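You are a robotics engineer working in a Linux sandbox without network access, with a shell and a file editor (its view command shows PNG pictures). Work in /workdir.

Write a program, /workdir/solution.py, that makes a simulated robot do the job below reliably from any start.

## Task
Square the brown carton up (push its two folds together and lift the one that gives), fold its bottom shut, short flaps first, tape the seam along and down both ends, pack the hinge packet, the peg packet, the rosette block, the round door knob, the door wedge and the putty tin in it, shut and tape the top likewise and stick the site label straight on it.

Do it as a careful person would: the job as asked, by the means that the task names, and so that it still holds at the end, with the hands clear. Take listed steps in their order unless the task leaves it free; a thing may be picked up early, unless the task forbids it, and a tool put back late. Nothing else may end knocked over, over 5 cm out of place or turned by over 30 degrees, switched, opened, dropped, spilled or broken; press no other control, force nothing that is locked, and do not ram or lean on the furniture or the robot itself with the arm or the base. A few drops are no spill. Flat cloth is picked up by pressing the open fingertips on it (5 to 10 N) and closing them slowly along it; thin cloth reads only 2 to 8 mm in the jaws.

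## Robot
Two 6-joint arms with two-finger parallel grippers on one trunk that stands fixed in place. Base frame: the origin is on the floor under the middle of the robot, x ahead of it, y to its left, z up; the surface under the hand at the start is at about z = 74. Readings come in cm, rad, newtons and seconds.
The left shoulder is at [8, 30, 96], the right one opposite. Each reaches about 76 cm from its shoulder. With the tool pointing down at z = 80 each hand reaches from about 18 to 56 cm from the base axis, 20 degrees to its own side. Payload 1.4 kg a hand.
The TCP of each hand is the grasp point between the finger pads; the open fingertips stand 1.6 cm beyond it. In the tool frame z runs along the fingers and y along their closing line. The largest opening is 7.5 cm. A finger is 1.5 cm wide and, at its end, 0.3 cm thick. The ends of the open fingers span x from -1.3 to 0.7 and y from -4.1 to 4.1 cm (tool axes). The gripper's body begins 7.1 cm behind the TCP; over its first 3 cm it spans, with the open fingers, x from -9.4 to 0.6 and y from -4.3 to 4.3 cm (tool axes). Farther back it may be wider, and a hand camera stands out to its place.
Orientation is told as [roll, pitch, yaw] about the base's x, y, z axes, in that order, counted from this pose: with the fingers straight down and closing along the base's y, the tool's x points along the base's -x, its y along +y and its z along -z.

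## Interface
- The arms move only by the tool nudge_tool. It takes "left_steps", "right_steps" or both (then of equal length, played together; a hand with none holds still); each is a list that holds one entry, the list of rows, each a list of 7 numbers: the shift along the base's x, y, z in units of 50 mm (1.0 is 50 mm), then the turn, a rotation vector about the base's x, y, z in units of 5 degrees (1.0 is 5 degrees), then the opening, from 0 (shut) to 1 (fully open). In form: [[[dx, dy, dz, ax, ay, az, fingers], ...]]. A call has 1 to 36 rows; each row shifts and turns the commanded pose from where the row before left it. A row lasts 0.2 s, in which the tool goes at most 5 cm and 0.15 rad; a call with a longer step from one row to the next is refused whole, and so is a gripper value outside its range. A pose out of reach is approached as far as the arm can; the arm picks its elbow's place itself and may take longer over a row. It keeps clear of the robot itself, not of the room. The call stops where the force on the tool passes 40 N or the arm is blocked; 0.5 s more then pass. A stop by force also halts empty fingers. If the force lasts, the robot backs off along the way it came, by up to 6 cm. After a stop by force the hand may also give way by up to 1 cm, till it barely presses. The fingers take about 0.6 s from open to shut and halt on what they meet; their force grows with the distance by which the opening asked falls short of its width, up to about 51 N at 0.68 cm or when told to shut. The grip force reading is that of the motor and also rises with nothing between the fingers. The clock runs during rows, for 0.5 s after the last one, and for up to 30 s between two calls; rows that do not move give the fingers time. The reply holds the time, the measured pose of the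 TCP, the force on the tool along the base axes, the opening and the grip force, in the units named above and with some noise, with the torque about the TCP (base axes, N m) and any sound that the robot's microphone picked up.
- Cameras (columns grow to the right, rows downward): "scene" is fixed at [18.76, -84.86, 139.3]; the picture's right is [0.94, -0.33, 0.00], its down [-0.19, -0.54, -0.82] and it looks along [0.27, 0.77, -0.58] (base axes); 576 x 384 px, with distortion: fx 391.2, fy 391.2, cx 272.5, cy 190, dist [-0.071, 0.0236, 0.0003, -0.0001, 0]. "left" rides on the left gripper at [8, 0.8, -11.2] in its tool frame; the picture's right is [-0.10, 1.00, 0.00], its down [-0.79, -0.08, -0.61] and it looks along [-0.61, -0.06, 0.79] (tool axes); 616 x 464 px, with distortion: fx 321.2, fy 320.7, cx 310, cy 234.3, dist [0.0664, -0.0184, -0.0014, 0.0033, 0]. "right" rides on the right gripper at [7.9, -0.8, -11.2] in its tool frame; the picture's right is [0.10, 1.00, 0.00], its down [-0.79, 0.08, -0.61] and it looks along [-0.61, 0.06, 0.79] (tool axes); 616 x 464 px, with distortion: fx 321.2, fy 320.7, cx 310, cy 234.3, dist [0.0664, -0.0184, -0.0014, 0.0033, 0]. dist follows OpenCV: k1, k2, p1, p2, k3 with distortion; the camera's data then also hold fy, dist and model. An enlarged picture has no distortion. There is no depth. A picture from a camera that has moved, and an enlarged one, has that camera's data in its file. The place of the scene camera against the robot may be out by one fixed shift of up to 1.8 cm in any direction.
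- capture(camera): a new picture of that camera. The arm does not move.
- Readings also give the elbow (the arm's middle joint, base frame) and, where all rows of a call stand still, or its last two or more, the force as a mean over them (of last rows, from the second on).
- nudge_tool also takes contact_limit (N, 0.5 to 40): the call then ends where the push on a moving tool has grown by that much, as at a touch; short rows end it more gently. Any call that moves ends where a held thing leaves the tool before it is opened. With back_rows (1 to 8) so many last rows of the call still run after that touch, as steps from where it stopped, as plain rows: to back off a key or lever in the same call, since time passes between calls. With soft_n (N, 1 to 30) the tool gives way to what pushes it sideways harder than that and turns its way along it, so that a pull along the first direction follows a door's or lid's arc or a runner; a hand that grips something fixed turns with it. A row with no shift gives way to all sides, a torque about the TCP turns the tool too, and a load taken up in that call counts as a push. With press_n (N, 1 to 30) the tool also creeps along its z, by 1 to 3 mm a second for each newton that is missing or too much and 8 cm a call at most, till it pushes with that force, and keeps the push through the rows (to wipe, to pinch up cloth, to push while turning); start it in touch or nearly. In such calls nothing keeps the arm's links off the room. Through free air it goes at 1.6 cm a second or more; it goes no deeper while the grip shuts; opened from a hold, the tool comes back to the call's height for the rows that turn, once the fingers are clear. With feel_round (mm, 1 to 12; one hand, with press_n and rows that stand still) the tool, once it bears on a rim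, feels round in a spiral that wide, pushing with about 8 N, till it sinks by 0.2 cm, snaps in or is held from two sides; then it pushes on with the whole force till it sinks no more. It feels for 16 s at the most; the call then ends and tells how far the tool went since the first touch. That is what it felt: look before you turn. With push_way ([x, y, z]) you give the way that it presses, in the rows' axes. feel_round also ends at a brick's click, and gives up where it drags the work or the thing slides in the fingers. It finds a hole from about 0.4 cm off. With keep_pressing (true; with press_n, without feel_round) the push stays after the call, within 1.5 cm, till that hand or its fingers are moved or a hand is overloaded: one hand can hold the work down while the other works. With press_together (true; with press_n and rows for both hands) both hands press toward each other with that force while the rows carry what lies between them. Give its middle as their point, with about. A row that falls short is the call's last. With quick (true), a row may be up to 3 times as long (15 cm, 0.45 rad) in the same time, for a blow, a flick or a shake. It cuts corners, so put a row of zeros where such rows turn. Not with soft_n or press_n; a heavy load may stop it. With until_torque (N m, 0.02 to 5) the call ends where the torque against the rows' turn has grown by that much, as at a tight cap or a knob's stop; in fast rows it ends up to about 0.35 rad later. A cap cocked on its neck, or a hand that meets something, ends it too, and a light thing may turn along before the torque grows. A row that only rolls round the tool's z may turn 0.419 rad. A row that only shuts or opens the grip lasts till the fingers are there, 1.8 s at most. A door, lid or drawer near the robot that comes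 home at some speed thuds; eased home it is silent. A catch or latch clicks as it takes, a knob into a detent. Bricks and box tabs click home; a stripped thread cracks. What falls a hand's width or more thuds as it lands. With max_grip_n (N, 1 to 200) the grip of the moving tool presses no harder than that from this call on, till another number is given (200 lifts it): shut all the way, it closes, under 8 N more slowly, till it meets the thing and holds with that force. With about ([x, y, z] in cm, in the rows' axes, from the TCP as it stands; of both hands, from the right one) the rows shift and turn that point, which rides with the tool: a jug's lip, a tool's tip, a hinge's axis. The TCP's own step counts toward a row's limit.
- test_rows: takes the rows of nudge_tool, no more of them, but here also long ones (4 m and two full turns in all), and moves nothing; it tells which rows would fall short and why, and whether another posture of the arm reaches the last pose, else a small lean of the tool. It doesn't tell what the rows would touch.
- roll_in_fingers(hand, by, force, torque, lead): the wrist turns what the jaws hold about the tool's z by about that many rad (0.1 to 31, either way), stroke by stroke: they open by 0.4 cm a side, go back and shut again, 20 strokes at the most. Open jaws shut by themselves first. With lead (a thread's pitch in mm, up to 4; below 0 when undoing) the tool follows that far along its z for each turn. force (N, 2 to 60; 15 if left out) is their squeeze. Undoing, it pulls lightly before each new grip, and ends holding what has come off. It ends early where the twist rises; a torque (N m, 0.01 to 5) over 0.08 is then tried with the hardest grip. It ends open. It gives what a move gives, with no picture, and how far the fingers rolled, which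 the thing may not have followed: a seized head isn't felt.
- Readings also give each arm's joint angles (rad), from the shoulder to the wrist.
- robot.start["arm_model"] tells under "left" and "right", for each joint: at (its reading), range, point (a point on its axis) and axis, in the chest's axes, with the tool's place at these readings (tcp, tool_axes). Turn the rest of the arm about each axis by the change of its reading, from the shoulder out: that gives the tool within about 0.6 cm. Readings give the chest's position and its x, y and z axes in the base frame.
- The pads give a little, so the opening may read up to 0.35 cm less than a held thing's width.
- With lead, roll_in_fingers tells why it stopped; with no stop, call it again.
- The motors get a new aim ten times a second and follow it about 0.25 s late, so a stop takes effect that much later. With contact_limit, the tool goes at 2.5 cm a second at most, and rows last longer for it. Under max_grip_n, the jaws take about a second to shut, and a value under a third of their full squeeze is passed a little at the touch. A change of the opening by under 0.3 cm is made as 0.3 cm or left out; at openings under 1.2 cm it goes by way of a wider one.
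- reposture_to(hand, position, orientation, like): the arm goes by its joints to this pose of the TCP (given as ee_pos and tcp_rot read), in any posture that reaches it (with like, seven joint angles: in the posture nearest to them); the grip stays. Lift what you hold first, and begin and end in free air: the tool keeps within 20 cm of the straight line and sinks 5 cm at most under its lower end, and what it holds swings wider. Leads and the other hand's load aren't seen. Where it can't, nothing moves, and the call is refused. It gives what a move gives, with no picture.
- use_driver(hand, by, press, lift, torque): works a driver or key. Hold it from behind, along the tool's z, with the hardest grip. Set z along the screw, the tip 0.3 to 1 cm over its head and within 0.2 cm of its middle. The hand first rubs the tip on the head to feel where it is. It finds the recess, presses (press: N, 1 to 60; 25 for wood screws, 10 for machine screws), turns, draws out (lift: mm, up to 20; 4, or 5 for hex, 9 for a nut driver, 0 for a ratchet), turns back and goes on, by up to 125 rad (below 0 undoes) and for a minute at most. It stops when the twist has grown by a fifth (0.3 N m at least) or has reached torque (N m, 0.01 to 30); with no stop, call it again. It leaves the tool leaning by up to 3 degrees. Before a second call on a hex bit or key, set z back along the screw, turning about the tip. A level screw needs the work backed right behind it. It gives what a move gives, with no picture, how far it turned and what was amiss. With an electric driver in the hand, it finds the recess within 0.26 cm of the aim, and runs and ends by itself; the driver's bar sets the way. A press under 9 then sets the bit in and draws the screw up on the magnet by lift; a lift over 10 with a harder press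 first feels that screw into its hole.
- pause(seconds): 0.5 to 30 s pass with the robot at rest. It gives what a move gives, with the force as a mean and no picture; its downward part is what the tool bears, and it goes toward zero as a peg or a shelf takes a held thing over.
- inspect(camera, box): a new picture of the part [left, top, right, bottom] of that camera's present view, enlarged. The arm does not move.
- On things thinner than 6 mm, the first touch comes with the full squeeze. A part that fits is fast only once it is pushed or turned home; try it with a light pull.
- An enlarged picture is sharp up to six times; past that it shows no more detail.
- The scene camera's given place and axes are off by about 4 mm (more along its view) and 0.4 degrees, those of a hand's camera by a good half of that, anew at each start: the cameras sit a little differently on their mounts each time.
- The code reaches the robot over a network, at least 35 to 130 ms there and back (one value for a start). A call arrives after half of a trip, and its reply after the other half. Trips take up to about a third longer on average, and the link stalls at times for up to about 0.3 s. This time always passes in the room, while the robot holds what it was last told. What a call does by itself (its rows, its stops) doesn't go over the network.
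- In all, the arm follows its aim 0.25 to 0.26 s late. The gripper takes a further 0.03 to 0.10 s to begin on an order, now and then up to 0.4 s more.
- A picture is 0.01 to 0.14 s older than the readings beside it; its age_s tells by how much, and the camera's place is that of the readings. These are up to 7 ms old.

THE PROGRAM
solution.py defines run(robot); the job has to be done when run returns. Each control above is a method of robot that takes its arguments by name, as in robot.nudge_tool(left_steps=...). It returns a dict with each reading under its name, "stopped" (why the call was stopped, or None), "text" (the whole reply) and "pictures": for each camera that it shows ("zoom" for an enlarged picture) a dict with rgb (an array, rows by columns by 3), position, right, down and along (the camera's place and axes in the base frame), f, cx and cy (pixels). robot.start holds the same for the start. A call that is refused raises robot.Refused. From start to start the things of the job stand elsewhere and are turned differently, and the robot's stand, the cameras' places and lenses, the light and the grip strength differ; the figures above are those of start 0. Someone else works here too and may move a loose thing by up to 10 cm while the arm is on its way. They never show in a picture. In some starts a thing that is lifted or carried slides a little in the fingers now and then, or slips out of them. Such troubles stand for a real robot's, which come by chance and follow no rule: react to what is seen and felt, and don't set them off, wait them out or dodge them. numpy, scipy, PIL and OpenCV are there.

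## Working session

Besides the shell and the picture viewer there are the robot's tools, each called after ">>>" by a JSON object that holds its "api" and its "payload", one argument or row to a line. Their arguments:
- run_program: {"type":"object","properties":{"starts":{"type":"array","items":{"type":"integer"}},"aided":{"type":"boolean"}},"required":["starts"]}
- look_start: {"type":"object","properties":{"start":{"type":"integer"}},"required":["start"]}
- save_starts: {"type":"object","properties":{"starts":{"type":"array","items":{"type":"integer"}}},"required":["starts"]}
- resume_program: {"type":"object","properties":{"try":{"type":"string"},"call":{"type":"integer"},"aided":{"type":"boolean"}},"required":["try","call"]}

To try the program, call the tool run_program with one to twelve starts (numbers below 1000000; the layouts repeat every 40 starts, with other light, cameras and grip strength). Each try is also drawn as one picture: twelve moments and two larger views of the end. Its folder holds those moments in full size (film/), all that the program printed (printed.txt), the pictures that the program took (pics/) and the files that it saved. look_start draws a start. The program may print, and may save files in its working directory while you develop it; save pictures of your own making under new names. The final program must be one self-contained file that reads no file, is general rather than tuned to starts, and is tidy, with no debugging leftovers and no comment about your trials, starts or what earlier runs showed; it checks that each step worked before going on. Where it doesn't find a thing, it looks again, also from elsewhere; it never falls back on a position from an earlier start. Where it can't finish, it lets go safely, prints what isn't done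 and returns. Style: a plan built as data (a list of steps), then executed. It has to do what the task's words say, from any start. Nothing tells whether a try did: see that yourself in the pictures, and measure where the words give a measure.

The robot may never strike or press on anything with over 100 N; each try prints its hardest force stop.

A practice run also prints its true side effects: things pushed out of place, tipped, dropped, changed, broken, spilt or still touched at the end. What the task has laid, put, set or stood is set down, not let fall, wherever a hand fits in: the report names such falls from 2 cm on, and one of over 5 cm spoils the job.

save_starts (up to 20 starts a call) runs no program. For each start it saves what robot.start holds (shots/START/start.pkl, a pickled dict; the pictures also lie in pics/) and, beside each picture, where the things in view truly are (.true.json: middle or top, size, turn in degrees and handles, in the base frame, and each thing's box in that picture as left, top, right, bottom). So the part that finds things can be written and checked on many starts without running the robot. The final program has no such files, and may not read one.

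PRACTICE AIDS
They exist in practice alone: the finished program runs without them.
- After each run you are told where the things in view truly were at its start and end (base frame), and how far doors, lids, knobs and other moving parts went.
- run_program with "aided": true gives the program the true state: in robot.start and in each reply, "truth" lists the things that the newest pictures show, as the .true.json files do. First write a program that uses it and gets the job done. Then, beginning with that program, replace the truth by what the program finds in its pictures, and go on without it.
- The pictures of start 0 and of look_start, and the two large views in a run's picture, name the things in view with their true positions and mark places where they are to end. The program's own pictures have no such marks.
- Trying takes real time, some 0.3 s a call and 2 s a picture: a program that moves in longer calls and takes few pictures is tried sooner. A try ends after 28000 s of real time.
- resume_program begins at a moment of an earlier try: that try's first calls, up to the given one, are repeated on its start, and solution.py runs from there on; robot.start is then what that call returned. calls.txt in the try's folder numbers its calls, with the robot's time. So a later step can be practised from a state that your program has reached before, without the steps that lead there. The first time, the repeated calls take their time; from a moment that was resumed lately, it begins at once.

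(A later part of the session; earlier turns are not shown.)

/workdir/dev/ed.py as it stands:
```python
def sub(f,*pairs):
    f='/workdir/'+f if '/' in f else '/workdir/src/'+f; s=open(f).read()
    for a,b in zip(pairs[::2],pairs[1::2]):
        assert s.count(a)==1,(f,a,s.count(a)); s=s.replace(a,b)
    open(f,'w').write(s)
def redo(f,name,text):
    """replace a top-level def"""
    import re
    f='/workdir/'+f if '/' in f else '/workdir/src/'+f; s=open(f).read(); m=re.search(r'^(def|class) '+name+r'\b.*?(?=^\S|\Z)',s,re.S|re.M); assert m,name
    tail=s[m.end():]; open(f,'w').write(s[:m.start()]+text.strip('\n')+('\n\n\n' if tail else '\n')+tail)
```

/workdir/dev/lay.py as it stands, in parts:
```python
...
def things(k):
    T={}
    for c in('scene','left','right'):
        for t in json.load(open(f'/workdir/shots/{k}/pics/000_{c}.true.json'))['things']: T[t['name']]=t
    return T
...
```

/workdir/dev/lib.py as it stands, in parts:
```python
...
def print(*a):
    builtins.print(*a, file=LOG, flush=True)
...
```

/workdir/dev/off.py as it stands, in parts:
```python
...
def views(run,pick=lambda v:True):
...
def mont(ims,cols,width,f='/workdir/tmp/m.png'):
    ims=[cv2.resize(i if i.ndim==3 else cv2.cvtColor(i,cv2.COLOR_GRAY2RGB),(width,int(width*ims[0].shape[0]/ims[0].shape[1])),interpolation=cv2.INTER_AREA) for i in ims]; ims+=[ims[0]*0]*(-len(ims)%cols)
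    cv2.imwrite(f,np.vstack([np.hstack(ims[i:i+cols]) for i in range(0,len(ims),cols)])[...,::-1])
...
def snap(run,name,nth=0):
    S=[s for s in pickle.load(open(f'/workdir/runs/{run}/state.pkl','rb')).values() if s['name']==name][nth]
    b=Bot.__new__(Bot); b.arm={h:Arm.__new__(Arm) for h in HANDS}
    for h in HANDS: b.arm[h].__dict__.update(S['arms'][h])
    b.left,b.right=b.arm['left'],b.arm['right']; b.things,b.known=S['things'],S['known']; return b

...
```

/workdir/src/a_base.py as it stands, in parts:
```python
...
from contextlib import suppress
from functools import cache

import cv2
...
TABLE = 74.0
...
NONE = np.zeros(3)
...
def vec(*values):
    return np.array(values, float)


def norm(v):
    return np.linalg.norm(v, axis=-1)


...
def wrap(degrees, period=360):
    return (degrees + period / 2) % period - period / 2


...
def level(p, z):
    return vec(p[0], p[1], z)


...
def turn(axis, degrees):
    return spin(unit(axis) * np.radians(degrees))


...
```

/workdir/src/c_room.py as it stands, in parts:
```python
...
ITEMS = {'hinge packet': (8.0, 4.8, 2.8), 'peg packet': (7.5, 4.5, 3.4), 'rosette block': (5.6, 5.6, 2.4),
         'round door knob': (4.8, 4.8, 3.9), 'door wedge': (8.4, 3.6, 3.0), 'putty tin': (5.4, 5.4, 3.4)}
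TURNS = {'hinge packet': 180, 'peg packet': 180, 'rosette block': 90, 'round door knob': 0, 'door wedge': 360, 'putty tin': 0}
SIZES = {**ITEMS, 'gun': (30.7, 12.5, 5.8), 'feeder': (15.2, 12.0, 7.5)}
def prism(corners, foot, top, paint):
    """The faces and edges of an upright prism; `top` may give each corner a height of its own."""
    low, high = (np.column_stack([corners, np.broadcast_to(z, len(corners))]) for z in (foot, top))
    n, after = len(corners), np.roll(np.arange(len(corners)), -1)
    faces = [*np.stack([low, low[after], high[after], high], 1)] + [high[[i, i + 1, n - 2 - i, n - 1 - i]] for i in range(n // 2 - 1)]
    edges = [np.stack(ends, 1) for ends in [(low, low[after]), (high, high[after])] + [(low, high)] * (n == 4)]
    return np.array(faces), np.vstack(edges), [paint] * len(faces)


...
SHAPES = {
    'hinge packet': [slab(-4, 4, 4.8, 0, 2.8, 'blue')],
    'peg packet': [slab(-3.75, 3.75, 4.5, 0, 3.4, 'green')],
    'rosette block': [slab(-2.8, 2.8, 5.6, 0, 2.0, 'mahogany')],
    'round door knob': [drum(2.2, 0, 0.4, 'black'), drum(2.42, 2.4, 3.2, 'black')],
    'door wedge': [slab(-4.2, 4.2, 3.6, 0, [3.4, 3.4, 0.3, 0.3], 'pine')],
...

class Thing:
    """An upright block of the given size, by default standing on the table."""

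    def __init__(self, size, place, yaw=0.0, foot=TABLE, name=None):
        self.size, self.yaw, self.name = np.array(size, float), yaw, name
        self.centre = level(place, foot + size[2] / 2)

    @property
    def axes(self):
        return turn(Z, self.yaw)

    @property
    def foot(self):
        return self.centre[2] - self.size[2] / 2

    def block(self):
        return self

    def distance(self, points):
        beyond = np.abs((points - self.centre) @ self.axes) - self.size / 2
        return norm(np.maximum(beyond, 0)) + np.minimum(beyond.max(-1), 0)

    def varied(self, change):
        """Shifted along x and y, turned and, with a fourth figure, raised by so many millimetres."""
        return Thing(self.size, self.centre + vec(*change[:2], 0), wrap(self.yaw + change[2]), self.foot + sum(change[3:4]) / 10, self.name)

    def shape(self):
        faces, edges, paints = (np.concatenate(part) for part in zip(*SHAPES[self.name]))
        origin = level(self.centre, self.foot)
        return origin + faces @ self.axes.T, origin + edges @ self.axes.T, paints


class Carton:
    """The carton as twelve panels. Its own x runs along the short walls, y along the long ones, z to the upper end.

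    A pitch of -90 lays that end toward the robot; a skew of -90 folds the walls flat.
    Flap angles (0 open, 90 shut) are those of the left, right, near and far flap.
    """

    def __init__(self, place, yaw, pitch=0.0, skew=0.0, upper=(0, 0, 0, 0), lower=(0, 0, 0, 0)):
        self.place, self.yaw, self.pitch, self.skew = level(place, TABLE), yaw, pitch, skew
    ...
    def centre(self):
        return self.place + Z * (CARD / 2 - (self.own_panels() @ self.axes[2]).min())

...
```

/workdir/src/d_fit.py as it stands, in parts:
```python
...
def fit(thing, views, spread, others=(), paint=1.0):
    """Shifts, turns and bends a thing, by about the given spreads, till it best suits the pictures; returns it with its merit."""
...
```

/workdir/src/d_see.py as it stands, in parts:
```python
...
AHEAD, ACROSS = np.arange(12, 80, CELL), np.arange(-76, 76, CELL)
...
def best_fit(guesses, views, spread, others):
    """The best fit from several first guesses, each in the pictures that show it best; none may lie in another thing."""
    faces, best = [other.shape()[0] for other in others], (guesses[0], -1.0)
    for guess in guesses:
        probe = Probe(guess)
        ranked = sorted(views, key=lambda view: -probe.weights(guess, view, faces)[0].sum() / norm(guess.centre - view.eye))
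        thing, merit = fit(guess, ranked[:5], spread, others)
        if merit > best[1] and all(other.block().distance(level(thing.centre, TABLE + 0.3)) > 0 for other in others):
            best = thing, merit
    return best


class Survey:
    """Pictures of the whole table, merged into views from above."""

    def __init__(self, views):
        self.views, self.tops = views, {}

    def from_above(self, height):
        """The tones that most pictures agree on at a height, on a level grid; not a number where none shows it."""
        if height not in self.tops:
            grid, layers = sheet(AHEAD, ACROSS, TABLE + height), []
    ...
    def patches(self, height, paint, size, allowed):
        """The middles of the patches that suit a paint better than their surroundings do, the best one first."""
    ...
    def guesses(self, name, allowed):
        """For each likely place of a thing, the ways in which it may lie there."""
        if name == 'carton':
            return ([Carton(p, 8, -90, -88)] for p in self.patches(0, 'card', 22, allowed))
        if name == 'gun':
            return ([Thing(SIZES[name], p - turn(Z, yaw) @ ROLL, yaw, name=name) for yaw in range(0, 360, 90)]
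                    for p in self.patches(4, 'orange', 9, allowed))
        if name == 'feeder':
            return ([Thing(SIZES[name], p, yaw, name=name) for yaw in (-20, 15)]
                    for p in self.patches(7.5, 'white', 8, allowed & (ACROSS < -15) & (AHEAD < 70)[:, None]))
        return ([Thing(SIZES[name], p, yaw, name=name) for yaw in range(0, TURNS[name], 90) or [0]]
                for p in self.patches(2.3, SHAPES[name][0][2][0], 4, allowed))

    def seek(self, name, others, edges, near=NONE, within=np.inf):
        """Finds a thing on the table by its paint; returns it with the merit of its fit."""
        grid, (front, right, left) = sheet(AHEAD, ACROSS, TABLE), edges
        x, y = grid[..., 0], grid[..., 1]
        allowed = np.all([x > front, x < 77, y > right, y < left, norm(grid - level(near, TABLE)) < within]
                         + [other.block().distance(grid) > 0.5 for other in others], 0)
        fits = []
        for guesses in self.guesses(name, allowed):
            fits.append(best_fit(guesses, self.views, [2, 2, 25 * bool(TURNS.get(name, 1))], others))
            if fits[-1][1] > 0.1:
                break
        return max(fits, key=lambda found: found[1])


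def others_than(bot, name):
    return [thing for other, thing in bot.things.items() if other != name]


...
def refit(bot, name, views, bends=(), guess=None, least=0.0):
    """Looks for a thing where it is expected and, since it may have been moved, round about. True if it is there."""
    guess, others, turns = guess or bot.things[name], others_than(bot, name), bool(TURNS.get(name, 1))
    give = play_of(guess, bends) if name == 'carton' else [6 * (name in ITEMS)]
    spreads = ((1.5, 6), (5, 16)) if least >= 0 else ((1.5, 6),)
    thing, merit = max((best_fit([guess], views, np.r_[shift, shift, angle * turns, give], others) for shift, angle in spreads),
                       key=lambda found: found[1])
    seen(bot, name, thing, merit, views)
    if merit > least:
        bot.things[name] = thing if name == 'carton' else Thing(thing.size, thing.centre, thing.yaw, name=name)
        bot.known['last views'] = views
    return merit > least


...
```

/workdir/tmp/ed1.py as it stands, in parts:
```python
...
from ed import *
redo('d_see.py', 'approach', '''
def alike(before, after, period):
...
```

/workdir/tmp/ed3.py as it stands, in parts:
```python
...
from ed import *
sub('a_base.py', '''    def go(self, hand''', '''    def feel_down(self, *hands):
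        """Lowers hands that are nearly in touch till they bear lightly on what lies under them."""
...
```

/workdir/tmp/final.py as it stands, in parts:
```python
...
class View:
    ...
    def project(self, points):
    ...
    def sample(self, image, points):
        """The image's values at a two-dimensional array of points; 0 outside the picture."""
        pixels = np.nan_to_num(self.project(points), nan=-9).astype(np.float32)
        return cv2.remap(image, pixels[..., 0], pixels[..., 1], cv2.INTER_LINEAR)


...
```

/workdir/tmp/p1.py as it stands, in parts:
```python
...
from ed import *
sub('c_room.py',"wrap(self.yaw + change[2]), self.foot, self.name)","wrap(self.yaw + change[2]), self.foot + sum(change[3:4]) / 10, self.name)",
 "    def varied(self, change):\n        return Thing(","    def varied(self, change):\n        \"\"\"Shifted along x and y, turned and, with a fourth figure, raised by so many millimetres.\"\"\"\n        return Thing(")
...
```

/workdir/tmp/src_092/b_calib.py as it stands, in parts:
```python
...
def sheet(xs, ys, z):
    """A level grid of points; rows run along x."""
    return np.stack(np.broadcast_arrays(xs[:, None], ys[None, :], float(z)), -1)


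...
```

```bash
cd /workdir; cp -r src src_old5; cat > tmp/k2.py <<'E'
import sys; sys.path.insert(0,'dev')
from off import *
ims=[]
for s in (12,14,17,21,27,25):
    V,D=views(f'115_start{s}', lambda v: v.tag=='drop_gun'); tf=snap(f'115_start{s}','take_stock').known['tf']
    k=[k for k in D['truth'] if 'gun' in k][0]
    print(s,len(V),{a:b for a,b in D['truth'][k].items() if a!='name'})
    c=turn(Z,tf[2])@vec(*D['truth'][k]['centre'])+vec(*tf[:2],0); V=V[-20:]
    V=[v for v in V if v.sample(v.free,c[None,None])[0,0]>0]; V.sort(key=lambda v:norm(v.project(c[None])[0]-vec(310,180)))
    for v in V[:3]+V[:1]*(3-len(V)):
        p=v.project(c[None])[0].astype(int); ims.append(np.pad(v.rgb,((150,150),(150,150),(0,0)))[p[1]:p[1]+300,p[0]:p[0]+300])
mont(ims,6,230)
E
timeout 200 python3 tmp/k2.py; cat dev/truth.py; grep -h DROP runs/115_start*/log.txt | grep gun | cut -c1-220
```

```text
12 10 {'centre': [23.2, -49.1, 76.7], 'size': [30.7, 12.5, 5.8], 'yaw': 64.0, 'tilt': 174, 'foot_top_z': [72.1, 81.2], 'handles': [[17.6, -56.7, 75.8]]}
14 10 {'centre': [43.0, -51.8, 76.7], 'size': [30.7, 12.5, 5.8], 'yaw': 86.0, 'tilt': 176, 'foot_top_z': [72.8, 80.6], 'handles': [[40.5, -61.0, 76.2]]}
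17 10 {'centre': [47.4, -42.7, 76.7], 'size': [30.7, 12.5, 5.8], 'yaw': 125.0, 'tilt': 176, 'foot_top_z': [72.7, 80.8], 'handles': [[51.3, -51.3, 76.1]]}
21 10 {'centre': [40.2, -46.3, 84.2], 'size': [30.7, 12.5, 5.8], 'yaw': 112.0, 'tilt': 30, 'foot_top_z': [73.4, 95.0], 'handles': [[45.0, -53.5, 88.3]]}
27 11 {'centre': [33.6, -31.1, 82.7], 'size': [30.7, 12.5, 5.8], 'yaw': 87.0, 'tilt': 90, 'foot_top_z': [67.1, 98.3], 'handles': [[33.3, -36.0, 90.8]]}
25 10 {'centre': [57.6, -49.4, 76.9], 'size': [30.7, 12.5, 5.8], 'yaw': 114.0, 'tilt': 0, 'foot_top_z': [74.0, 79.8], 'handles': [[62.9, -57.3, 76.9]]}


# ================================================================ DEV: truth stand-ins
def true_carton(P, like):
    return true_carton_(P.fresh, like) or true_carton_(P.truth, like)
def true_carton_(T, like):
    """Carton from the truth, labelled like the expected one."""
    T = {tuple(n.split()[2:]): t for n, t in T.items() if n.startswith('brown carton') and 'inside' not in n}
    sk = [t['now'] if 'back' not in n else 180 - t['now'] for n, t in T.items() if n[-1:] == ('wall',)]
    skew = (np.mean(sk) if sk else like.skew + 90) - 90
    names = ('left', 'right', 'front', 'back')
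    ang = lambda end: [T[(w, end, 'flap')]['now'] if (w, end, 'flap') in T else np.nan for w in names]
    c = Carton((0, 0), 0, 0, skew, np.nan_to_num(ang('bottom')), np.nan_to_num(ang('top')))
    own = c.own_panels().mean(1)
    keys = [('left', 'wall'), ('right', 'wall'), (), ('back', 'wall')] + [(w, e, 'flap') for e in ('bottom', 'top') for w in names]
    use = [i for i, k in enumerate(keys) if k in T]
    if len(use) < 3: return None
    A, B = own[use], np.array([T[keys[i]]['centre'] for i in use])
    C = Rotation.align_vectors(B - B.mean(0), A - A.mean(0))[0].as_matrix(); m = B.mean(0) - C @ A.mean(0)
    best = None
    for F, order in ((np.eye(3), [0, 1, 2, 3]), (np.diag([-1., -1, 1]), [1, 0, 3, 2]), (np.diag([-1., 1, -1]), [0, 1, 3, 2]), (np.diag([1., -1, -1]), [1, 0, 2, 3])):
        fit = np.trace(like.axes.T @ C @ F)
        if best is None or fit > best[0]: best = (fit, F, order)
    _, F, order = best; C = C @ F; flip = F[2, 2] < 0
    up, lo = [np.array(ang(e))[order] for e in (('top', 'bottom') if flip else ('bottom', 'top'))]
    out = Carton(m, heading(C[:, 1]) - 90, like.pitch, -skew if flip else skew, np.where(np.isnan(up), like.upper, up), np.where(np.isnan(lo), like.lower, lo))
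    out.yaw = wrap(out.yaw)
    return out, m[2] - out.centre[2], np.degrees(norm(rotvec(out.axes.T @ C)))
def tell(c, dz=0, tilt=0):
    return f'xy={c.place[:2].round(1)} yaw={c.yaw:.0f} skew={c.skew:.0f} up={c.upper.round().astype(int)} lo={c.lower.round().astype(int)}' + (f' DZ={dz:.1f} TILT={tilt:.0f}' if abs(dz) > .3 or tilt > 2.5 else '')
def spy(bot, tag, hands=()):
    if DRY: return
    r = true_carton(bot.robot, bot.things['carton']) if bot.robot.truth else None
    note(f'   <{tag}> t={bot.robot.t:.0f}', tell(to_robot(bot, r[0]), *r[1:]) if r else '', 'op', bot.left.opening, bot.right.opening)
    if hands: show(bot, tag, hands)
ALIAS = {'gun': 'blue tape gun', 'feeder': 'site label'}
def true_thing(T, name):
    t = T.get(ALIAS.get(name, name))
    if not t: return None
    p = vec(*t['centre'])
    if name == 'feeder': return Thing(SIZES[name], p + turn(Z, t['yaw'] + 90) @ X, t['yaw'] + 90, name=name)
    return Thing(SIZES[name], p, t['yaw'], t['foot_top_z'][0], name=name)
def to_robot(bot, t):
    tf = bot.known.get('tf', NONE); F = turn(Z, tf[2])
    if isinstance(t, Carton): return t.but(place=F @ t.place + vec(*tf[:2], 0), yaw=t.yaw + tf[2])
    return Thing(t.size, F @ t.centre + vec(*tf[:2], 0), t.yaw + tf[2], t.foot, t.name)
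def seen(bot, name, thing, merit, views=()):
    for v in views: v.expect, v.found, v.name = bot.things[name], thing, name
    s, P = '', bot.robot
    if name == 'carton':
        r = true_carton(P, thing) if P.truth else None
        if not r and 'brown carton' in P.truth and not views:
            c = P.truth['brown carton']; r = Carton(vec(*c['centre']) + 8.5 * turn(Z, c['yaw']) @ X, c['yaw'] + 90, -90, -88), 0, 0
        if r and 'tf' not in bot.known:
            d = wrap(thing.yaw - r[0].yaw); bot.known['tf'] = np.r_[(thing.place - turn(Z, d) @ r[0].place)[:2], d]; note('tf', bot.known['tf'], 'edges', np.round(bot.known['edges']))
        if r:
            t = to_robot(bot, r[0]); s = f' | err {(thing.place - t.place)[:2].round(1)} {wrap(thing.yaw - t.yaw):.0f} sk {thing.skew - t.skew:.0f} fl {(thing.upper - t.upper).round().astype(int)} lo {t.lower.round().astype(int)}' + (f' DZ={r[1]:.1f} TILT={r[2]:.0f}' if abs(r[1]) > .3 or r[2] > 2.5 else '')
        return note(f'   seen {tell(thing).split(" lo=")[0]} m={merit:.2f}{getattr(merit, "parts", "")}{s}')
    t = true_thing(P.truth, name)
    if t:
        t = to_robot(bot, t); e = thing.centre - t.centre; a = wrap(thing.yaw - t.yaw, TURNS.get(name, 360) or 1e-3); s = f' | err {e[:2].round(1)} {a:.0f}'
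        if not views and norm(e) < 1 and abs(a) < 5 and merit > 0.03: return
    elif not views and merit > 0.03: return
    note(f'   seen {name} {thing.centre[:2].round(1)} {thing.yaw:.0f} m={merit:.2f}{getattr(merit, "parts", "")}{s}')
def spy_gun(bot, tag):
    if DRY or 'blue tape gun' not in bot.robot.truth: return
    g = bot.robot.truth['blue tape gun']; tf = bot.known['tf']; M = lambda p: turn(Z, tf[2]) @ vec(*p) + vec(*tf[:2], 0); c = M(g['centre']); fresh = '' if 'blue tape gun' in bot.robot.fresh else 'STALE'
    if 'gun' in bot.things: return note(f'   <{tag}>', fresh, 'off', (c - bot.things['gun'].centre).round(1), 'yaw', wrap(g['yaw'] + tf[2] - bot.things['gun'].yaw), 'tilt', g['tilt'])
    p, R = bot.right.pose(); shift, axes = bot.known['gun in hand']; G = R @ axes; o = p + R @ shift
    d = M(g['handles'][0]) - c; r = np.cross(unit(G @ vec(-9.3, -1.74, 0)), unit(d)); true = c + spin(r) @ G @ ROLLER
    t = true_carton(bot.robot, bot.things['carton']); box = to_robot(bot, t[0]); top = level(box.centre, bot.things['carton'].centre[2]) + (WALL + CARD) * Z
    note(f'   <{tag}> t={bot.robot.t:.0f}', fresh, 'centre err', (G.T @ (c - o)).round(1), 'rot', np.degrees(G.T @ r).round(), *(('roller', (box.axes.T @ (true - top)).round(1), 'P', bot.right.felt().round(), tell(to_robot(bot, t[0]), *t[1:])) if G[2, 0] < -.7 else ()))
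def spy_item(bot, name, tag, want):
    P = bot.robot
    if DRY or name not in P.truth: return
    t = to_robot(bot, true_thing(P.truth, name)); F = want.axes if TURNS[name] else np.eye(3)
    note(f'   <{tag}> t={P.t:.0f}', name[:5], '' if name in P.fresh else 'STALE', 'err', ((t.centre - want.centre) @ np.eye(3))[:2].round(1), 'dz', t.foot - want.foot, 'yaw', round(wrap(t.yaw - want.yaw, TURNS[name] or 1e-3)), 'tilt', P.truth[name].get('tilt'), 'op', bot.left.opening)
def spy_label(bot, tag, box=None):
    if DRY: return
    P = bot.robot
    if not P.truth: return
    p, R = bot.right.pose(); c = P.capture(camera='scene')['pictures']['scene']; d = p - vec(*c['position']); z = d @ vec(*c['along'])
    u, v = c['cx'] + c['f'] * (d @ vec(*c['right'])) / z, c['cy'] + c['f'] * (d @ vec(*c['down'])) / z; w = 14 * c['f'] / z
    try: P.inspect(camera='scene', box=[int(max(0, u - w)), int(max(0, v - w * .7)), int(min(575, u + w)), int(min(383, v + w * .7))])
    except Exception as e: note(e)
    P.capture(camera='right'); t = P.truth.get('site label'); tf = bot.known.get('tf', NONE)
    note(f'   <{tag}> t={P.t:.0f} tips', bot.right.tips().round(1), 'op', bot.right.opening, *(((turn(Z, tf[2]) @ vec(*t['centre']) + vec(*tf[:2], 0)).round(1), 'yaw', t['yaw'] + 90 + tf[2], 'tilt', t['tilt'], t['foot_top_z'], t['size'], '' if 'site label' in P.fresh else 'STALE') if t else ()))

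def spy_nip(bot, tag):
    if DRY or not bot.robot.truth: return
    T = bot.robot.truth; tf = bot.known['tf']; M = lambda n: turn(Z, tf[2]) @ vec(*T['brown carton ' + n]['centre']) + vec(*tf[:2], 0)
    c = (M('left wall') + M('right wall')) / 2; z = unit(M('left bottom flap') + M('right bottom flap') - M('left top flap') - M('right top flap'))
    a = np.degrees(np.arctan2(z[0], z[2])); F = turn(Y, a)
    note(f'   <{tag}> angle {a:.0f}', *[(F.T @ (bot.arm[h].tips() - c)).round(1) for h in HANDS], 'P', bot.left.felt().round(1), bot.right.felt().round(1))
DROP gun  {'centre': [23.2, -49.1, 76.7], 'yaw': 64.0, 'tilt': 174, 'foot_top_z': [72.1, 81.2], 'handles': [[17.6, -56.7, 75.8]]}
DROP gun  {'centre': [43.0, -51.8, 76.7], 'yaw': 86.0, 'tilt': 176, 'foot_top_z': [72.8, 80.6], 'handles': [[40.5, -61.0, 76.2]]}
DROP gun  {'centre': [47.4, -42.7, 76.7], 'yaw': 125.0, 'tilt': 176, 'foot_top_z': [72.7, 80.8], 'handles': [[51.3, -51.3, 76.1]]}
DROP gun  {'centre': [40.2, -46.3, 84.2], 'yaw': 112.0, 'tilt': 30, 'foot_top_z': [73.4, 95.0], 'handles': [[45.0, -53.5, 88.3]]}
DROP gun  {'centre': [41.9, -45.3, 76.9], 'yaw': 126.0, 'tilt': 0, 'foot_top_z': [74.0, 79.8], 'handles': [[48.8, -51.9, 76.9]]}
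DROP gun  {'centre': [57.6, -49.4, 76.9], 'yaw': 114.0, 'tilt': 0, 'foot_top_z': [74.0, 79.8], 'handles': [[62.9, -57.3, 76.9]]}
DROP gun  {'centre': [33.6, -31.1, 82.7], 'yaw': 87.0, 'tilt': 90, 'foot_top_z': [67.1, 98.3], 'handles': [[33.3, -36.0, 90.8]]}
DROP gun STALE {'centre': [28.3, -49.4, 86.0], 'yaw': 36.0, 'tilt': 3, 'foot_top_z': [82.5, 89.5], 'handles': [[21.8, -56.3, 86.3]]}
```

View /workdir/tmp/m.png

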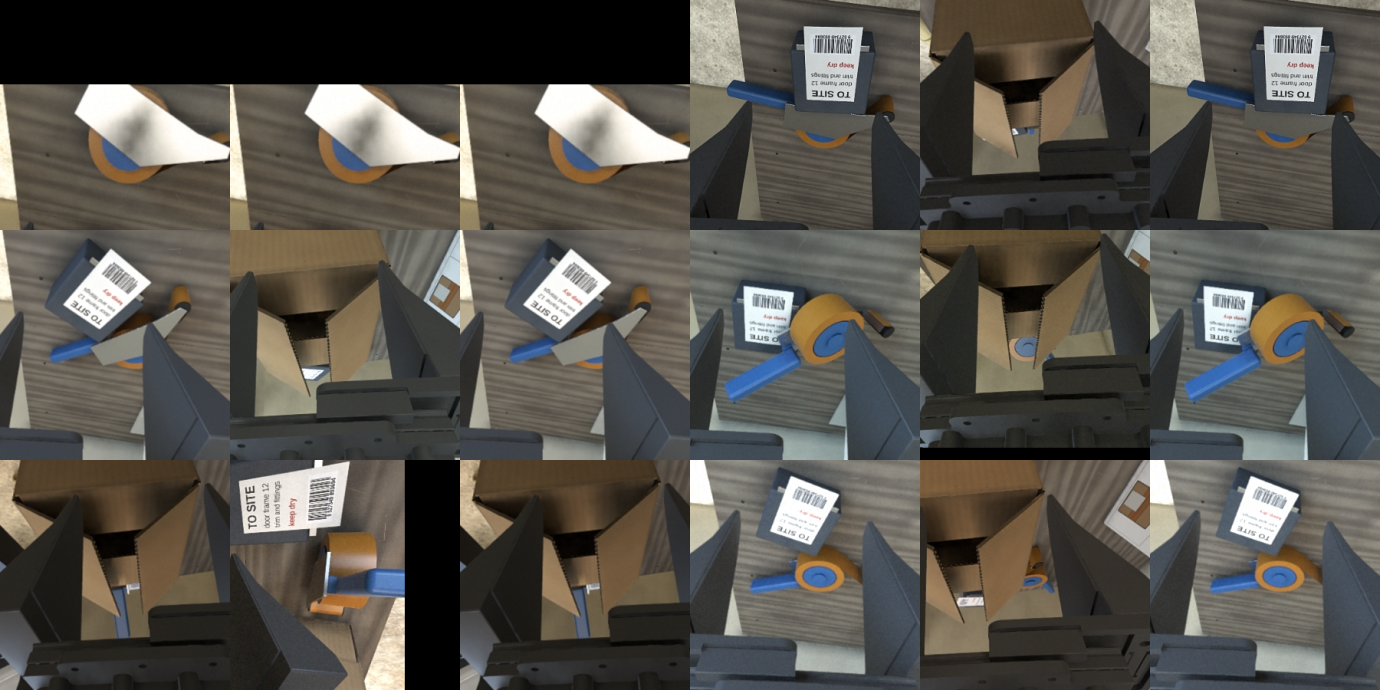

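```bash
cd /workdir; cat dev/ed.py; cat > tmp/e1.py <<'E'
import sys; sys.path.insert(0,'dev')
from ed import *
sub('a_base.py', "from functools import cache\n", "from functools import cache, cached_property\n")
sub('c_room.py',
"""    faces = [*np.stack([low, low[after], high[after], high], 1)] + [high[[i, i + 1, n - 2 - i, n - 1 - i]] for i in range(n // 2 - 1)]
""",
"""    faces = [*np.stack([low, low[after], high[after], high], 1)]
    faces += [end[[i, i + 1, n - 2 - i, n - 1 - i]] for end in (low, high) for i in range(n // 2 - 1)]
""")
redo('c_room.py', 'Thing', '''class Thing:
    """A block of the given size, by default upright on the table. A tilt rolls and pitches it about its middle."""

    def __init__(self, size, place, yaw=0.0, foot=TABLE, name=None, tilt=(0, 0)):
        self.size, self.yaw, self.name, self.tilt = np.array(size, float), yaw, name, np.array(tilt, float)
        self.centre = level(place, foot + size[2] / 2)

    @cached_property
    def axes(self):
        return turn(Z, self.yaw) @ turn(Y, self.tilt[1]) @ turn(X, self.tilt[0])

    @property
    def foot(self):
        return self.centre[2] - self.size[2] / 2

    @property
    def fallen(self):
        return self.tilt.any()

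    def block(self):
        return self

    def distance(self, points):
        beyond = np.abs((points - self.centre) @ self.axes) - self.size / 2
        return norm(np.maximum(beyond, 0)) + np.minimum(beyond.max(-1), 0)

    def varied(self, change):
        """Shifted along x and y, turned and, with more figures, raised by so many millimetres and tilted."""
        x, y, yaw, up, *tilt = np.r_[change, NONE][:6]
        return Thing(self.size, self.centre + vec(x, y, 0), wrap(self.yaw + yaw), self.foot + up / 10, self.name, self.tilt + tilt)

    def resting(self):
        """Raised or lowered till it lies on the table."""
        return self.varied([0, 0, 0, 10 * (TABLE - (self.shape()[0][..., 2].min() if self.fallen else self.foot))])

    def shape(self):
        faces, edges, paints = (np.concatenate(part) for part in zip(*SHAPES[self.name]))
        origin = self.centre - self.axes[:, 2] * self.size[2] / 2
        return origin + faces @ self.axes.T, origin + edges @ self.axes.T, paints
''')
E
python3 tmp/e1.py; grep -n "Thing, Carton, Label" dev/*.py; grep -n "centre = \|\.yaw = \|\.centre +=" src/*.py; grep -h DROP runs/115_start*/log.txt | grep -v gun | tail -60 | cut -c1-150 | awk '{print}' | head -30
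```

```text
def sub(f,*pairs):
    f='/workdir/'+f if '/' in f else '/workdir/src/'+f; s=open(f).read()
    for a,b in zip(pairs[::2],pairs[1::2]):
        assert s.count(a)==1,(f,a,s.count(a)); s=s.replace(a,b)
    open(f,'w').write(s)
def redo(f,name,text):
    """replace a top-level def"""
    import re
    f='/workdir/'+f if '/' in f else '/workdir/src/'+f; s=open(f).read(); m=re.search(r'^(def|class) '+name+r'\b.*?(?=^\S|\Z)',s,re.S|re.M); assert m,name
    tail=s[m.end():]; open(f,'w').write(s[:m.start()]+text.strip('\n')+('\n\n\n' if tail else '\n')+tail)
dev/aid.py:10:for _c in (Thing, Carton, Label): _c.__module__ = 'sol'; setattr(SOL, _c.__name__, _c)
dev/off.py:8:for _c in (Thing, Carton, Label): _c.__module__ = 'sol'; setattr(SOL, _c.__name__, _c)
src/c_room.py:48:        self.centre = level(place, foot + size[2] / 2)
src/i_label.py:12:        self.centre = self.spine[2]
DROP door wedge  {'centre': [53.0, 9.2, 75.8], 'yaw': 81.0, 'tilt': 90, 'foot_top_z': [74.0, 77.6]}
DROP putty tin  {'centre': [59.2, 27.7, 75.7], 'yaw': 17.0, 'tilt': 0, 'foot_top_z': [74.0, 77.4]}
DROP hinge packet  {'centre': [47.1, 15.1, 75.4], 'yaw': -97.0, 'tilt': 180, 'foot_top_z': [74.0, 76.8]}
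DROP peg packet  {'centre': [37.6, 30.7, 75.7], 'yaw': -13.0, 'tilt': 0, 'foot_top_z': [74.0, 77.4]}
DROP rosette block  {'centre': [44.1, 24.4, 75.2], 'yaw': -73.0, 'tilt': 180, 'foot_top_z': [74.0, 76.4]}
DROP round door knob  {'centre': [55.0, 24.3, 76.4], 'yaw': 55.0, 'tilt': 84, 'foot_top_z': [73.3, 79.5]}
DROP door wedge  {'centre': [43.4, 43.8, 75.8], 'yaw': -52.0, 'tilt': 90, 'foot_top_z': [74.0, 77.6]}
DROP putty tin  {'centre': [52.4, 23.9, 75.7], 'yaw': -124.0, 'tilt': 0, 'foot_top_z': [74.0, 77.4]}
DROP hinge packet  {'centre': [46.9, 14.7, 75.4], 'yaw': -98.0, 'tilt': 180, 'foot_top_z': [74.0, 76.8]}
DROP peg packet  {'centre': [37.6, 30.7, 75.7], 'yaw': -13.0, 'tilt': 0, 'foot_top_z': [74.0, 77.4]}
DROP rosette block  {'centre': [44.0, 24.4, 75.2], 'yaw': -71.0, 'tilt': 180, 'foot_top_z': [74.0, 76.4]}
DROP round door knob  {'centre': [84.9, 160.5, 1.9], 'yaw': 166.0, 'tilt': 0, 'foot_top_z': [0.0, 3.9]}
DROP door wedge  {'centre': [43.4, 43.8, 75.8], 'yaw': -52.0, 'tilt': 90, 'foot_top_z': [74.0, 77.6]}
DROP putty tin  {'centre': [52.4, 23.9, 75.7], 'yaw': -124.0, 'tilt': 0, 'foot_top_z': [74.0, 77.4]}
DROP peg packet  {'centre': [47.5, 34.0, 75.7], 'yaw': -50.0, 'tilt': 0, 'foot_top_z': [74.0, 77.4]}
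DROP rosette block STALE {'centre': [-122.2, 49.0, 2.8], 'yaw': -129.0, 'tilt': 90, 'foot_top_z': [0.0, 5.6]}
DROP round door knob  {'centre': [56.5, 46.4, 75.9], 'yaw': -38.0, 'tilt': 0, 'foot_top_z': [74.0, 77.9]}
DROP door wedge  {'centre': [40.4, 33.6, 75.8], 'yaw': -34.0, 'tilt': 90, 'foot_top_z': [74.0, 77.6]}
DROP putty tin  {'centre': [35.0, 16.6, 75.7], 'yaw': 141.0, 'tilt': 0, 'foot_top_z': [74.0, 77.4]}
DROP hinge packet  {'centre': [64.8, 40.0, 75.4], 'yaw': -163.0, 'tilt': 0, 'foot_top_z': [74.0, 76.8]}
DROP peg packet  {'centre': [46.1, 37.1, 75.7], 'yaw': -55.0, 'tilt': 0, 'foot_top_z': [74.0, 77.4]}
DROP rosette block STALE {'centre': [-122.2, 49.0, 2.8], 'yaw': -129.0, 'tilt': 90, 'foot_top_z': [0.0, 5.6]}
DROP round door knob  {'centre': [56.5, 46.4, 75.9], 'yaw': -38.0, 'tilt': 0, 'foot_top_z': [74.0, 77.9]}
DROP door wedge  {'centre': [40.4, 33.6, 75.8], 'yaw': -34.0, 'tilt': 90, 'foot_top_z': [74.0, 77.6]}
DROP putty tin  {'centre': [35.0, 16.6, 75.7], 'yaw': 141.0, 'tilt': 0, 'foot_top_z': [74.0, 77.4]}
DROP peg packet  {'centre': [46.6, 27.6, 75.7], 'yaw': 157.0, 'tilt': 0, 'foot_top_z': [74.0, 77.4]}
DROP rosette block  {'centre': [48.1, 22.0, 76.8], 'yaw': -109.0, 'tilt': 90, 'foot_top_z': [74.0, 79.6]}
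DROP round door knob STALE {'centre': [-32.0, 53.9, 2.1], 'yaw': -140.0, 'tilt': 175, 'foot_top_z': [-0.1, 4.3]}
DROP door wedge  {'centre': [56.0, 18.7, 75.5], 'yaw': -3.0, 'tilt': 0, 'foot_top_z': [74.0, 77.0]}
DROP putty tin  {'centre': [37.2, 13.5, 75.7], 'yaw': 141.0, 'tilt': 0, 'foot_top_z': [74.0, 77.4]}
```

```bash
cd /workdir; sed -i 's/^for _c in (Thing, Carton, Label): _c.__module__/Thing.tilt = np.zeros(2)\n&/' dev/aid.py dev/off.py
cat > tmp/e2.py <<'E'
import sys; sys.path.insert(0,'dev')
from ed import *
sub('d_see.py',
"""    def __init__(self, views):
        self.views, self.tops = views, {}
""",
"""    def __init__(self, views, upset=False):
        self.views, self.upset, self.tops = views, upset, {}
""",
'''    """Pictures of the whole table, merged into views from above."""''',
'''    """Pictures of the whole table, merged into views from above. After an upset, a thing may lie on its side."""''',
"""        return ([Thing(SIZES[name], p, yaw, name=name) for yaw in range(0, TURNS[name], 90) or [0]]
                for p in self.patches(2.3, SHAPES[name][0][2][0], 4, allowed))
""",
"""        return ([Thing(SIZES[name], p, yaw, name=name) for yaw in range(0, TURNS[name], 90) or [0]] + on_its_side(name, p) * self.upset
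                for p in self.patches(2.3, SHAPES[name][0][2][0], 4, allowed))
""",
"""class Survey:""",
'''def on_its_side(name, place):
    """The ways in which a thing may lie when it has fallen over."""
    rolls = {'door wedge': (90, -90), 'round door knob': (85, -85)}.get(name, [90])
    return [Thing(SIZES[name], place, yaw, name=name, tilt=(roll, 0)).resting()
            for roll in rolls for yaw in range(0, max(180, TURNS[name]), 60)]


class Survey:''',
"""        thing, merit = fit(guess, ranked[:5], spread, others)
""",
"""        turns = isinstance(guess, Carton) or guess.fallen or TURNS.get(guess.name, 1) > 0
        thing, merit = fit(guess, ranked[:5], np.r_[spread[:2], spread[2] * turns, spread[3:]], others)
""",
"""[2, 2, 25 * bool(TURNS.get(name, 1))]""", "[2, 2, 25]",
"""    guess, others, turns = guess or bot.things[name], others_than(bot, name), bool(TURNS.get(name, 1))
""", """    guess, others = guess or bot.things[name], others_than(bot, name)
""",
"angle * turns, give]", "angle, give]",
"thing if name == 'carton' else Thing(thing.size, thing.centre, thing.yaw, name=name)", "thing if name == 'carton' else thing.resting()",
)
E
python3 tmp/e2.py; cat > tmp/k3.py <<'E'
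import sys; sys.path.insert(0,'dev')
from off import *
for s in map(int,sys.argv[1:]):
    V,D=views(f'115_start{s}', lambda v: v.tag=='drop_items'); b=snap(f'115_start{s}','drop_items'); tf=b.known['tf']; V=[v for v in V[-5:]]
    T={n:(turn(Z,tf[2])@vec(*D['truth'][n]['centre'])+vec(*tf[:2],0),D['truth'][n]) for n in ITEMS}
    for n in ITEMS:
        c,t=T[n]
        if c[2]<70: continue
        others=[b.things['carton']]+[Thing(SIZES[m],T[m][0],T[m][1]['yaw'],name=m) for m in ITEMS if m!=n and T[m][0][2]>70]
        S=Survey(V,True); t0=time.time()
        grid=sheet(AHEAD,ACROSS,TABLE); G=next(iter(S.guesses(n,norm(grid-level(c,TABLE))<6)))
        up=best_fit([g for g in G if not g.fallen],V,[2,2,25],others); dn=best_fit([g for g in G if g.fallen],V,[2,2,25],others)
        w=max((up,dn),key=lambda f:f[1])[0]; want=45<t['tilt']<135
        print(s,n[:9].ljust(9),'tilt',str(t['tilt']).rjust(3),'up %.3f side %.3f'%(up[1],dn[1]),'err',(w.centre-c).round(1),'yaw %d/%d'%(w.yaw,t['yaw']),'' if want==w.fallen else 'WRONG','%.1fs'%(time.time()-t0),flush=True)
E
grep -n "^SURVEY" -A3 src/b_calib.py; (timeout 500 python3 tmp/k3.py 5 12 14 17 > tmp/o1.txt 2>&1 &  timeout 500 python3 tmp/k3.py 21 23 25 27 > tmp/o2.txt 2>&1; wait); cat tmp/o1.txt tmp/o2.txt
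```

```text
176:SURVEY = [(25, 30, 65, 70, 105, 35), (25, -10, 100, 70, 85, 75), (-25, 15, 115, 65, 45, 95), (10, 10, 125, 10, 55, 75),
177-          (25, 35, 85, 70, 125, -65), (-20, 25, 60, 75, 85, -90), (20, 20, 75, 75, 75, -70),
178-          (25, -15, 120, 55, 80, -95), (-20, -5, 125, 40, 90, -45), (-40, 10, 80, 65, 85, -25), (-45, -5, 95, 82, 90, -45)]
179-REST = (-25, -15, 115, 65, 90, -20)
5 hinge pac tilt   0 up 0.093 side 0.032 err [-0. -0.  0.] yaw 132/-47  3.6s
5 peg packe tilt  90 up 0.060 side 0.050 err [ 0.5 -0.5 -0.4] yaw 128/-51 WRONG 3.2s
5 rosette b tilt   0 up 0.040 side -0.043 err [ 0.4 -0.2  0. ] yaw 30/119  1.1s
5 round doo tilt 136 up 0.038 side 0.055 err [-1.  -0.3 -0.2] yaw 53/33 WRONG 3.2s
5 door wedg tilt   0 up 0.093 side 0.079 err [-0.3  0.2  0. ] yaw 141/143  6.8s
5 putty tin tilt   0 up -0.009 side 0.016 err [-1.3  0.7  1. ] yaw 20/-134 WRONG 2.1s
12 hinge pac tilt   0 up 0.069 side 0.019 err [0.5 0.3 0. ] yaw 140/-37  3.7s
12 peg packe tilt   0 up 0.060 side 0.051 err [-0.2  0.2  0. ] yaw 48/49  3.1s
12 rosette b tilt   0 up 0.048 side -0.087 err [ 0.3 -0.1  0. ] yaw -28/-116  1.8s
12 round doo tilt  84 up -0.017 side -0.003 err [-0.   0.1 -0. ] yaw 162/173  6.4s
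12 door wedg tilt 159 up 0.081 side 0.059 err [-0.4  0.   0.9] yaw -140/-139  5.8s
12 putty tin tilt 180 up 0.062 side 0.045 err [-0.7  0.3  0. ] yaw 0/11  2.2s
14 hinge pac tilt 180 up 0.095 side 0.014 err [-0.4  0.5  0. ] yaw 52/54  2.5s
14 peg packe tilt   0 up 0.070 side 0.063 err [-0.2 -0.1  0. ] yaw 3/5  3.7s
14 rosette b tilt   0 up 0.093 side 0.079 err [-0.4 -0.2  0. ] yaw 46/-133  1.5s
14 round doo tilt   0 up 0.063 side 0.035 err [0.1 0.1 0. ] yaw 0/-88  6.6s
14 door wedg tilt   0 up 0.086 side 0.080 err [0.  0.2 0. ] yaw -75/-76  4.9s
14 putty tin tilt  88 up -0.035 side 0.038 err [-0.6  0.1  0. ] yaw 60/60  1.6s
17 hinge pac tilt   0 up 0.006 side -0.086 err [0.4 0.1 0. ] yaw 144/147  2.2s
17 peg packe tilt   0 up 0.077 side 0.072 err [-0.8  0.1  0. ] yaw 11/11  2.0s
17 rosette b tilt   0 up 0.081 side 0.014 err [-0.3  0.6  0. ] yaw 34/36  1.3s
17 round doo tilt   0 up 0.097 side 0.025 err [-0.6  0.4  0. ] yaw 0/-40  1.9s
17 door wedg tilt  90 up -0.137 side 0.011 err [0.  0.2 0. ] yaw 80/81  4.7s
17 putty tin tilt   0 up 0.065 side 0.063 err [-0.3  0.1  0. ] yaw 0/17  1.3s
21 hinge pac tilt 180 up 0.104 side 0.078 err [-0.1 -0.2  0. ] yaw 84/-98  2.9s
21 peg packe tilt   0 up 0.085 side -0.032 err [ 0.1 -0.2  0. ] yaw 165/-13  3.2s
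21 rosette b tilt 180 up 0.097 side 0.072 err [ 0.1 -0.4  0. ] yaw 19/-71  1.0s
21 door wedg tilt  90 up 0.070 side 0.093 err [-0.   0.2  0. ] yaw -51/-52  6.0s
21 putty tin tilt   0 up -0.132 side -0.083 err [-0.8  0.4  1. ] yaw 75/-124 WRONG 1.5s
23 hinge pac tilt   0 up 0.085 side 0.056 err [-0.7  0.5  0. ] yaw 12/-163  2.3s
23 peg packe tilt   0 up 0.079 side 0.066 err [-0.2  0.3  0. ] yaw -55/-55  3.1s
23 round doo tilt   0 up 0.084 side 0.077 err [-0.6  0.2  0. ] yaw 0/-38  5.3s
23 door wedg tilt  90 up -0.098 side -0.001 err [-0.3 -1.1  0. ] yaw 160/-34  4.8s
23 putty tin tilt   0 up 0.060 side 0.010 err [0.4 0.4 0. ] yaw 0/141  3.7s
25 hinge pac tilt   0 up 0.102 side 0.053 err [-0.4  0.2  0. ] yaw 129/-50  2.3s
25 peg packe tilt   0 up 0.020 side 0.053 err [-0.4  0.3  0.5] yaw -2/166 WRONG 1.8s
25 rosette b tilt  90 up 0.044 side 0.055 err [-0.1 -0.4  0. ] yaw 100/-109  0.9s
25 door wedg tilt   0 up -0.168 side -0.167 err [ 1.6 -2.   0.3] yaw 6/-3 WRONG 3.0s
25 putty tin tilt   0 up 0.031 side -0.015 err [ 0.  -0.1  0. ] yaw 0/141  3.3s
27 hinge pac tilt   0 up 0.044 side 0.021 err [ 0.1 -0.2  0. ] yaw -60/124  4.1s
27 peg packe tilt   0 up 0.091 side 0.085 err [0.2 0.2 0. ] yaw 43/43  2.9s
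27 rosette b tilt   0 up 0.007 side -0.011 err [0.  0.5 0. ] yaw -38/140  1.5s
27 round doo tilt   0 up -0.033 side -0.007 err [-1.3  0.2  0.5] yaw 137/-52 WRONG 3.6s
27 door wedg tilt  90 up 0.006 side 0.065 err [-0.1  0.   0. ] yaw -14/-16  6.6s
27 putty tin tilt   0 up 0.070 side -0.029 err [ 0.1 -0.1  0. ] yaw 0/97  3.2s
```

```bash
cd /workdir; grep -l "slipped" runs/1[01]*/log.txt runs/09*/log.txt 2>/dev/null | while read f; do grep -B2 -A3 "slipped" $f | grep -E "slipped|seen (hin|peg|ros|rou|doo|put|gun)" | head -6 | cut -c1-130 | sed "s|^|$(echo $f | cut -d/ -f2) |"; done | grep -v label | head -70; ls runs | wc -l
```

```text
101_start13 FAILED in 39 lay_tape t=968 call=420 Trouble('the gun has slipped from the fingers')  | lose:302 < send:293 < send:2402 < move:327
101_start13    seen gun [ 42.7 -42.1] 86 m=-0.07[ 0.21  0.39 67.61] | err [3.2 1.6] -3
111_start87 FAILED in 30 pack_one t=810 call=437 Trouble('the hinge packet has slipped from the fingers')  | lose:313 < send:293 < send:2435 <
111_start87    seen hinge packet [51.5 38.5] -5 m=0.07[  0.31   0.81 140.43] | err [-0.5 -0.1] -1
111_start89 FAILED in 31 pack_one t=756 call=375 Trouble('the peg packet has slipped from the fingers')  | lose:313 < send:293 < send:2435 < m
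111_start89    seen peg packet [56.3 34. ] -43 m=0.08[  0.54   0.62 136.44] | err [-0.1  0.2] 1
111_start89 FAILED in 38 fetch_gun t=1045 call=537 Trouble('the gun has slipped from the fingers')  | lose:313 < send:293 < send:2435 < move:3
111_start89    seen gun [ 37.3 -47.9] 36 m=0.06[ 0.34  0.66 91.35] | err [ 0.2 -0.2] 2
111_start90 FAILED in 28 pack_one t=563 call=267 Trouble('the hinge packet has slipped from the fingers')  | lose:313 < send:293 < send:2435 <
111_start90    seen hinge packet [37.7 33.7] 10 m=0.09[ 0.54  0.81 54.75] | err [-0.4  0.3] -1
111_start99 FAILED in 29 pack_one t=788 call=393 Trouble('the rosette block has slipped from the fingers')  | lose:313 < send:293 < send:2435 
111_start99    seen rosette block [52.8 53.4] -41 m=0.09[ 0.45  0.84 93.59] | err [-0.1  0.1] 1
113_start22 FAILED in 22 lay_tape t=413 call=191 Trouble('the gun has slipped from the fingers')  | lose:313 < send:293 < send:2450 < move:338
113_start22    seen gun [ 56.2 -15.8] -28 m=-0.07[ 0.17  0.64 29.29] | err [ 0.7 28.6] 176
113_start24 FAILED in 29 pack_one t=646 call=325 Trouble('the door wedge has slipped from the fingers')  | lose:313 < send:293 < send:2450 < m
113_start24    seen door wedge [53.  40.2] 55 m=0.09[  0.44   0.86 128.38] | err [-0.1  0.1] 0
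113_start24 FAILED in 33 pack_one t=940 call=506 Trouble('the putty tin has slipped from the fingers')  | lose:313 < send:293 < send:2450 < mo
113_start24    seen putty tin [47.  53.2] 0 m=0.06[ 0.34  0.7  64.15] | err [-0.2 -0.3] -0
113_start26 FAILED in 53 return_gun t=1182 call=592 Trouble('the gun has slipped from the fingers')  | lose:313 < send:293 < send:2450 < move:
113_start26    seen gun [ 52.2 -19.8] 1 m=0.07[  0.37   0.72 126.18] | err [0.  0.2] 1
116_start45 FAILED in 29 pack_one t=627 call=303 Trouble('the door wedge has slipped from the fingers')  | lose:313 < send:293 < send:2458 < m
116_start45    seen door wedge [53.  37.3] -62 m=0.10[  0.49   0.9  124.53] | err [0.1 0.1] 0
116_start45 FAILED in 30 pack_one t=744 call=382 Trouble('the peg packet has slipped from the fingers')  | lose:313 < send:293 < send:2458 < m
116_start45    seen peg packet [33.4 47.4] -12 m=0.10[ 0.51  0.84 82.43] | err [0.1 0. ] 0
116_start62 FAILED in 28 pack_one t=565 call=279 Trouble('the rosette block has slipped from the fingers')  | lose:313 < send:293 < send:2458 
116_start62    seen rosette block [59.4 29.8] 25 m=0.09[  0.53   0.8  101.38] | err [-0.2  0.3] 1
117_start40 FAILED in 29 pack_one t=606 call=298 Trouble('the door wedge has slipped from the fingers')  | lose:320 < send:300 < send:2469 < m
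117_start40    seen door wedge [57.3 19.7] -89 m=0.09[ 0.5   0.75 65.11] | err [0.  0.3] 1
117_start40 FAILED in 29 pack_one t=696 call=353 Trouble('the door wedge has slipped from the fingers')  | lose:320 < send:300 < send:2469 < m
117_start40    seen door wedge [57.  21.9] -83 m=0.06[ 0.35  0.62 76.84] | err [0.3 0.2] 1
117_start45 FAILED in 33 pack_one t=879 call=459 Trouble('the putty tin has slipped from the fingers')  | lose:320 < send:300 < send:2469 < mo
117_start45    seen putty tin [68.  40.1] 0 m=0.08[ 0.47  0.75 72.34] | err [-0.4  0.1] -0
117_start67 FAILED in 28 pack_one t=588 call=271 Trouble('the hinge packet has slipped from the fingers')  | lose:320 < send:300 < send:2469 <
117_start67    seen hinge packet [32.7 33.6] 84 m=0.10[  0.55   0.83 132.83] | err [-0.1  0.1] 1
092_start3 FAILED in 11 lay_tape t=363 Trouble('the tape gun has slipped from the fingers')  | require:29 < lay_tape:1714
092_start9 FAILED in 11 lay_tape t=294 Trouble('the tape gun has slipped from the fingers')  | require:29 < lay_tape:1714
093_start5 FAILED in 31 pack_one t=717 call=330 Trouble('the hinge packet has slipped from the fingers')  | lose:288 < send:278 < move:313 < 
093_start5    seen hinge packet [49.3 54.9] 32 m=0.20[  0.46   0.81 108.68] | err [-0.1 -0.1] -0
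097_start9 FAILED in 13 probe t=320 call=160 Trouble('the gun has slipped from the fingers')  | lose:297 < send:288 < send:2373 < move:322 < 
097_start9 GAVE UP x Trouble('the gun has slipped from the fingers')
231
```

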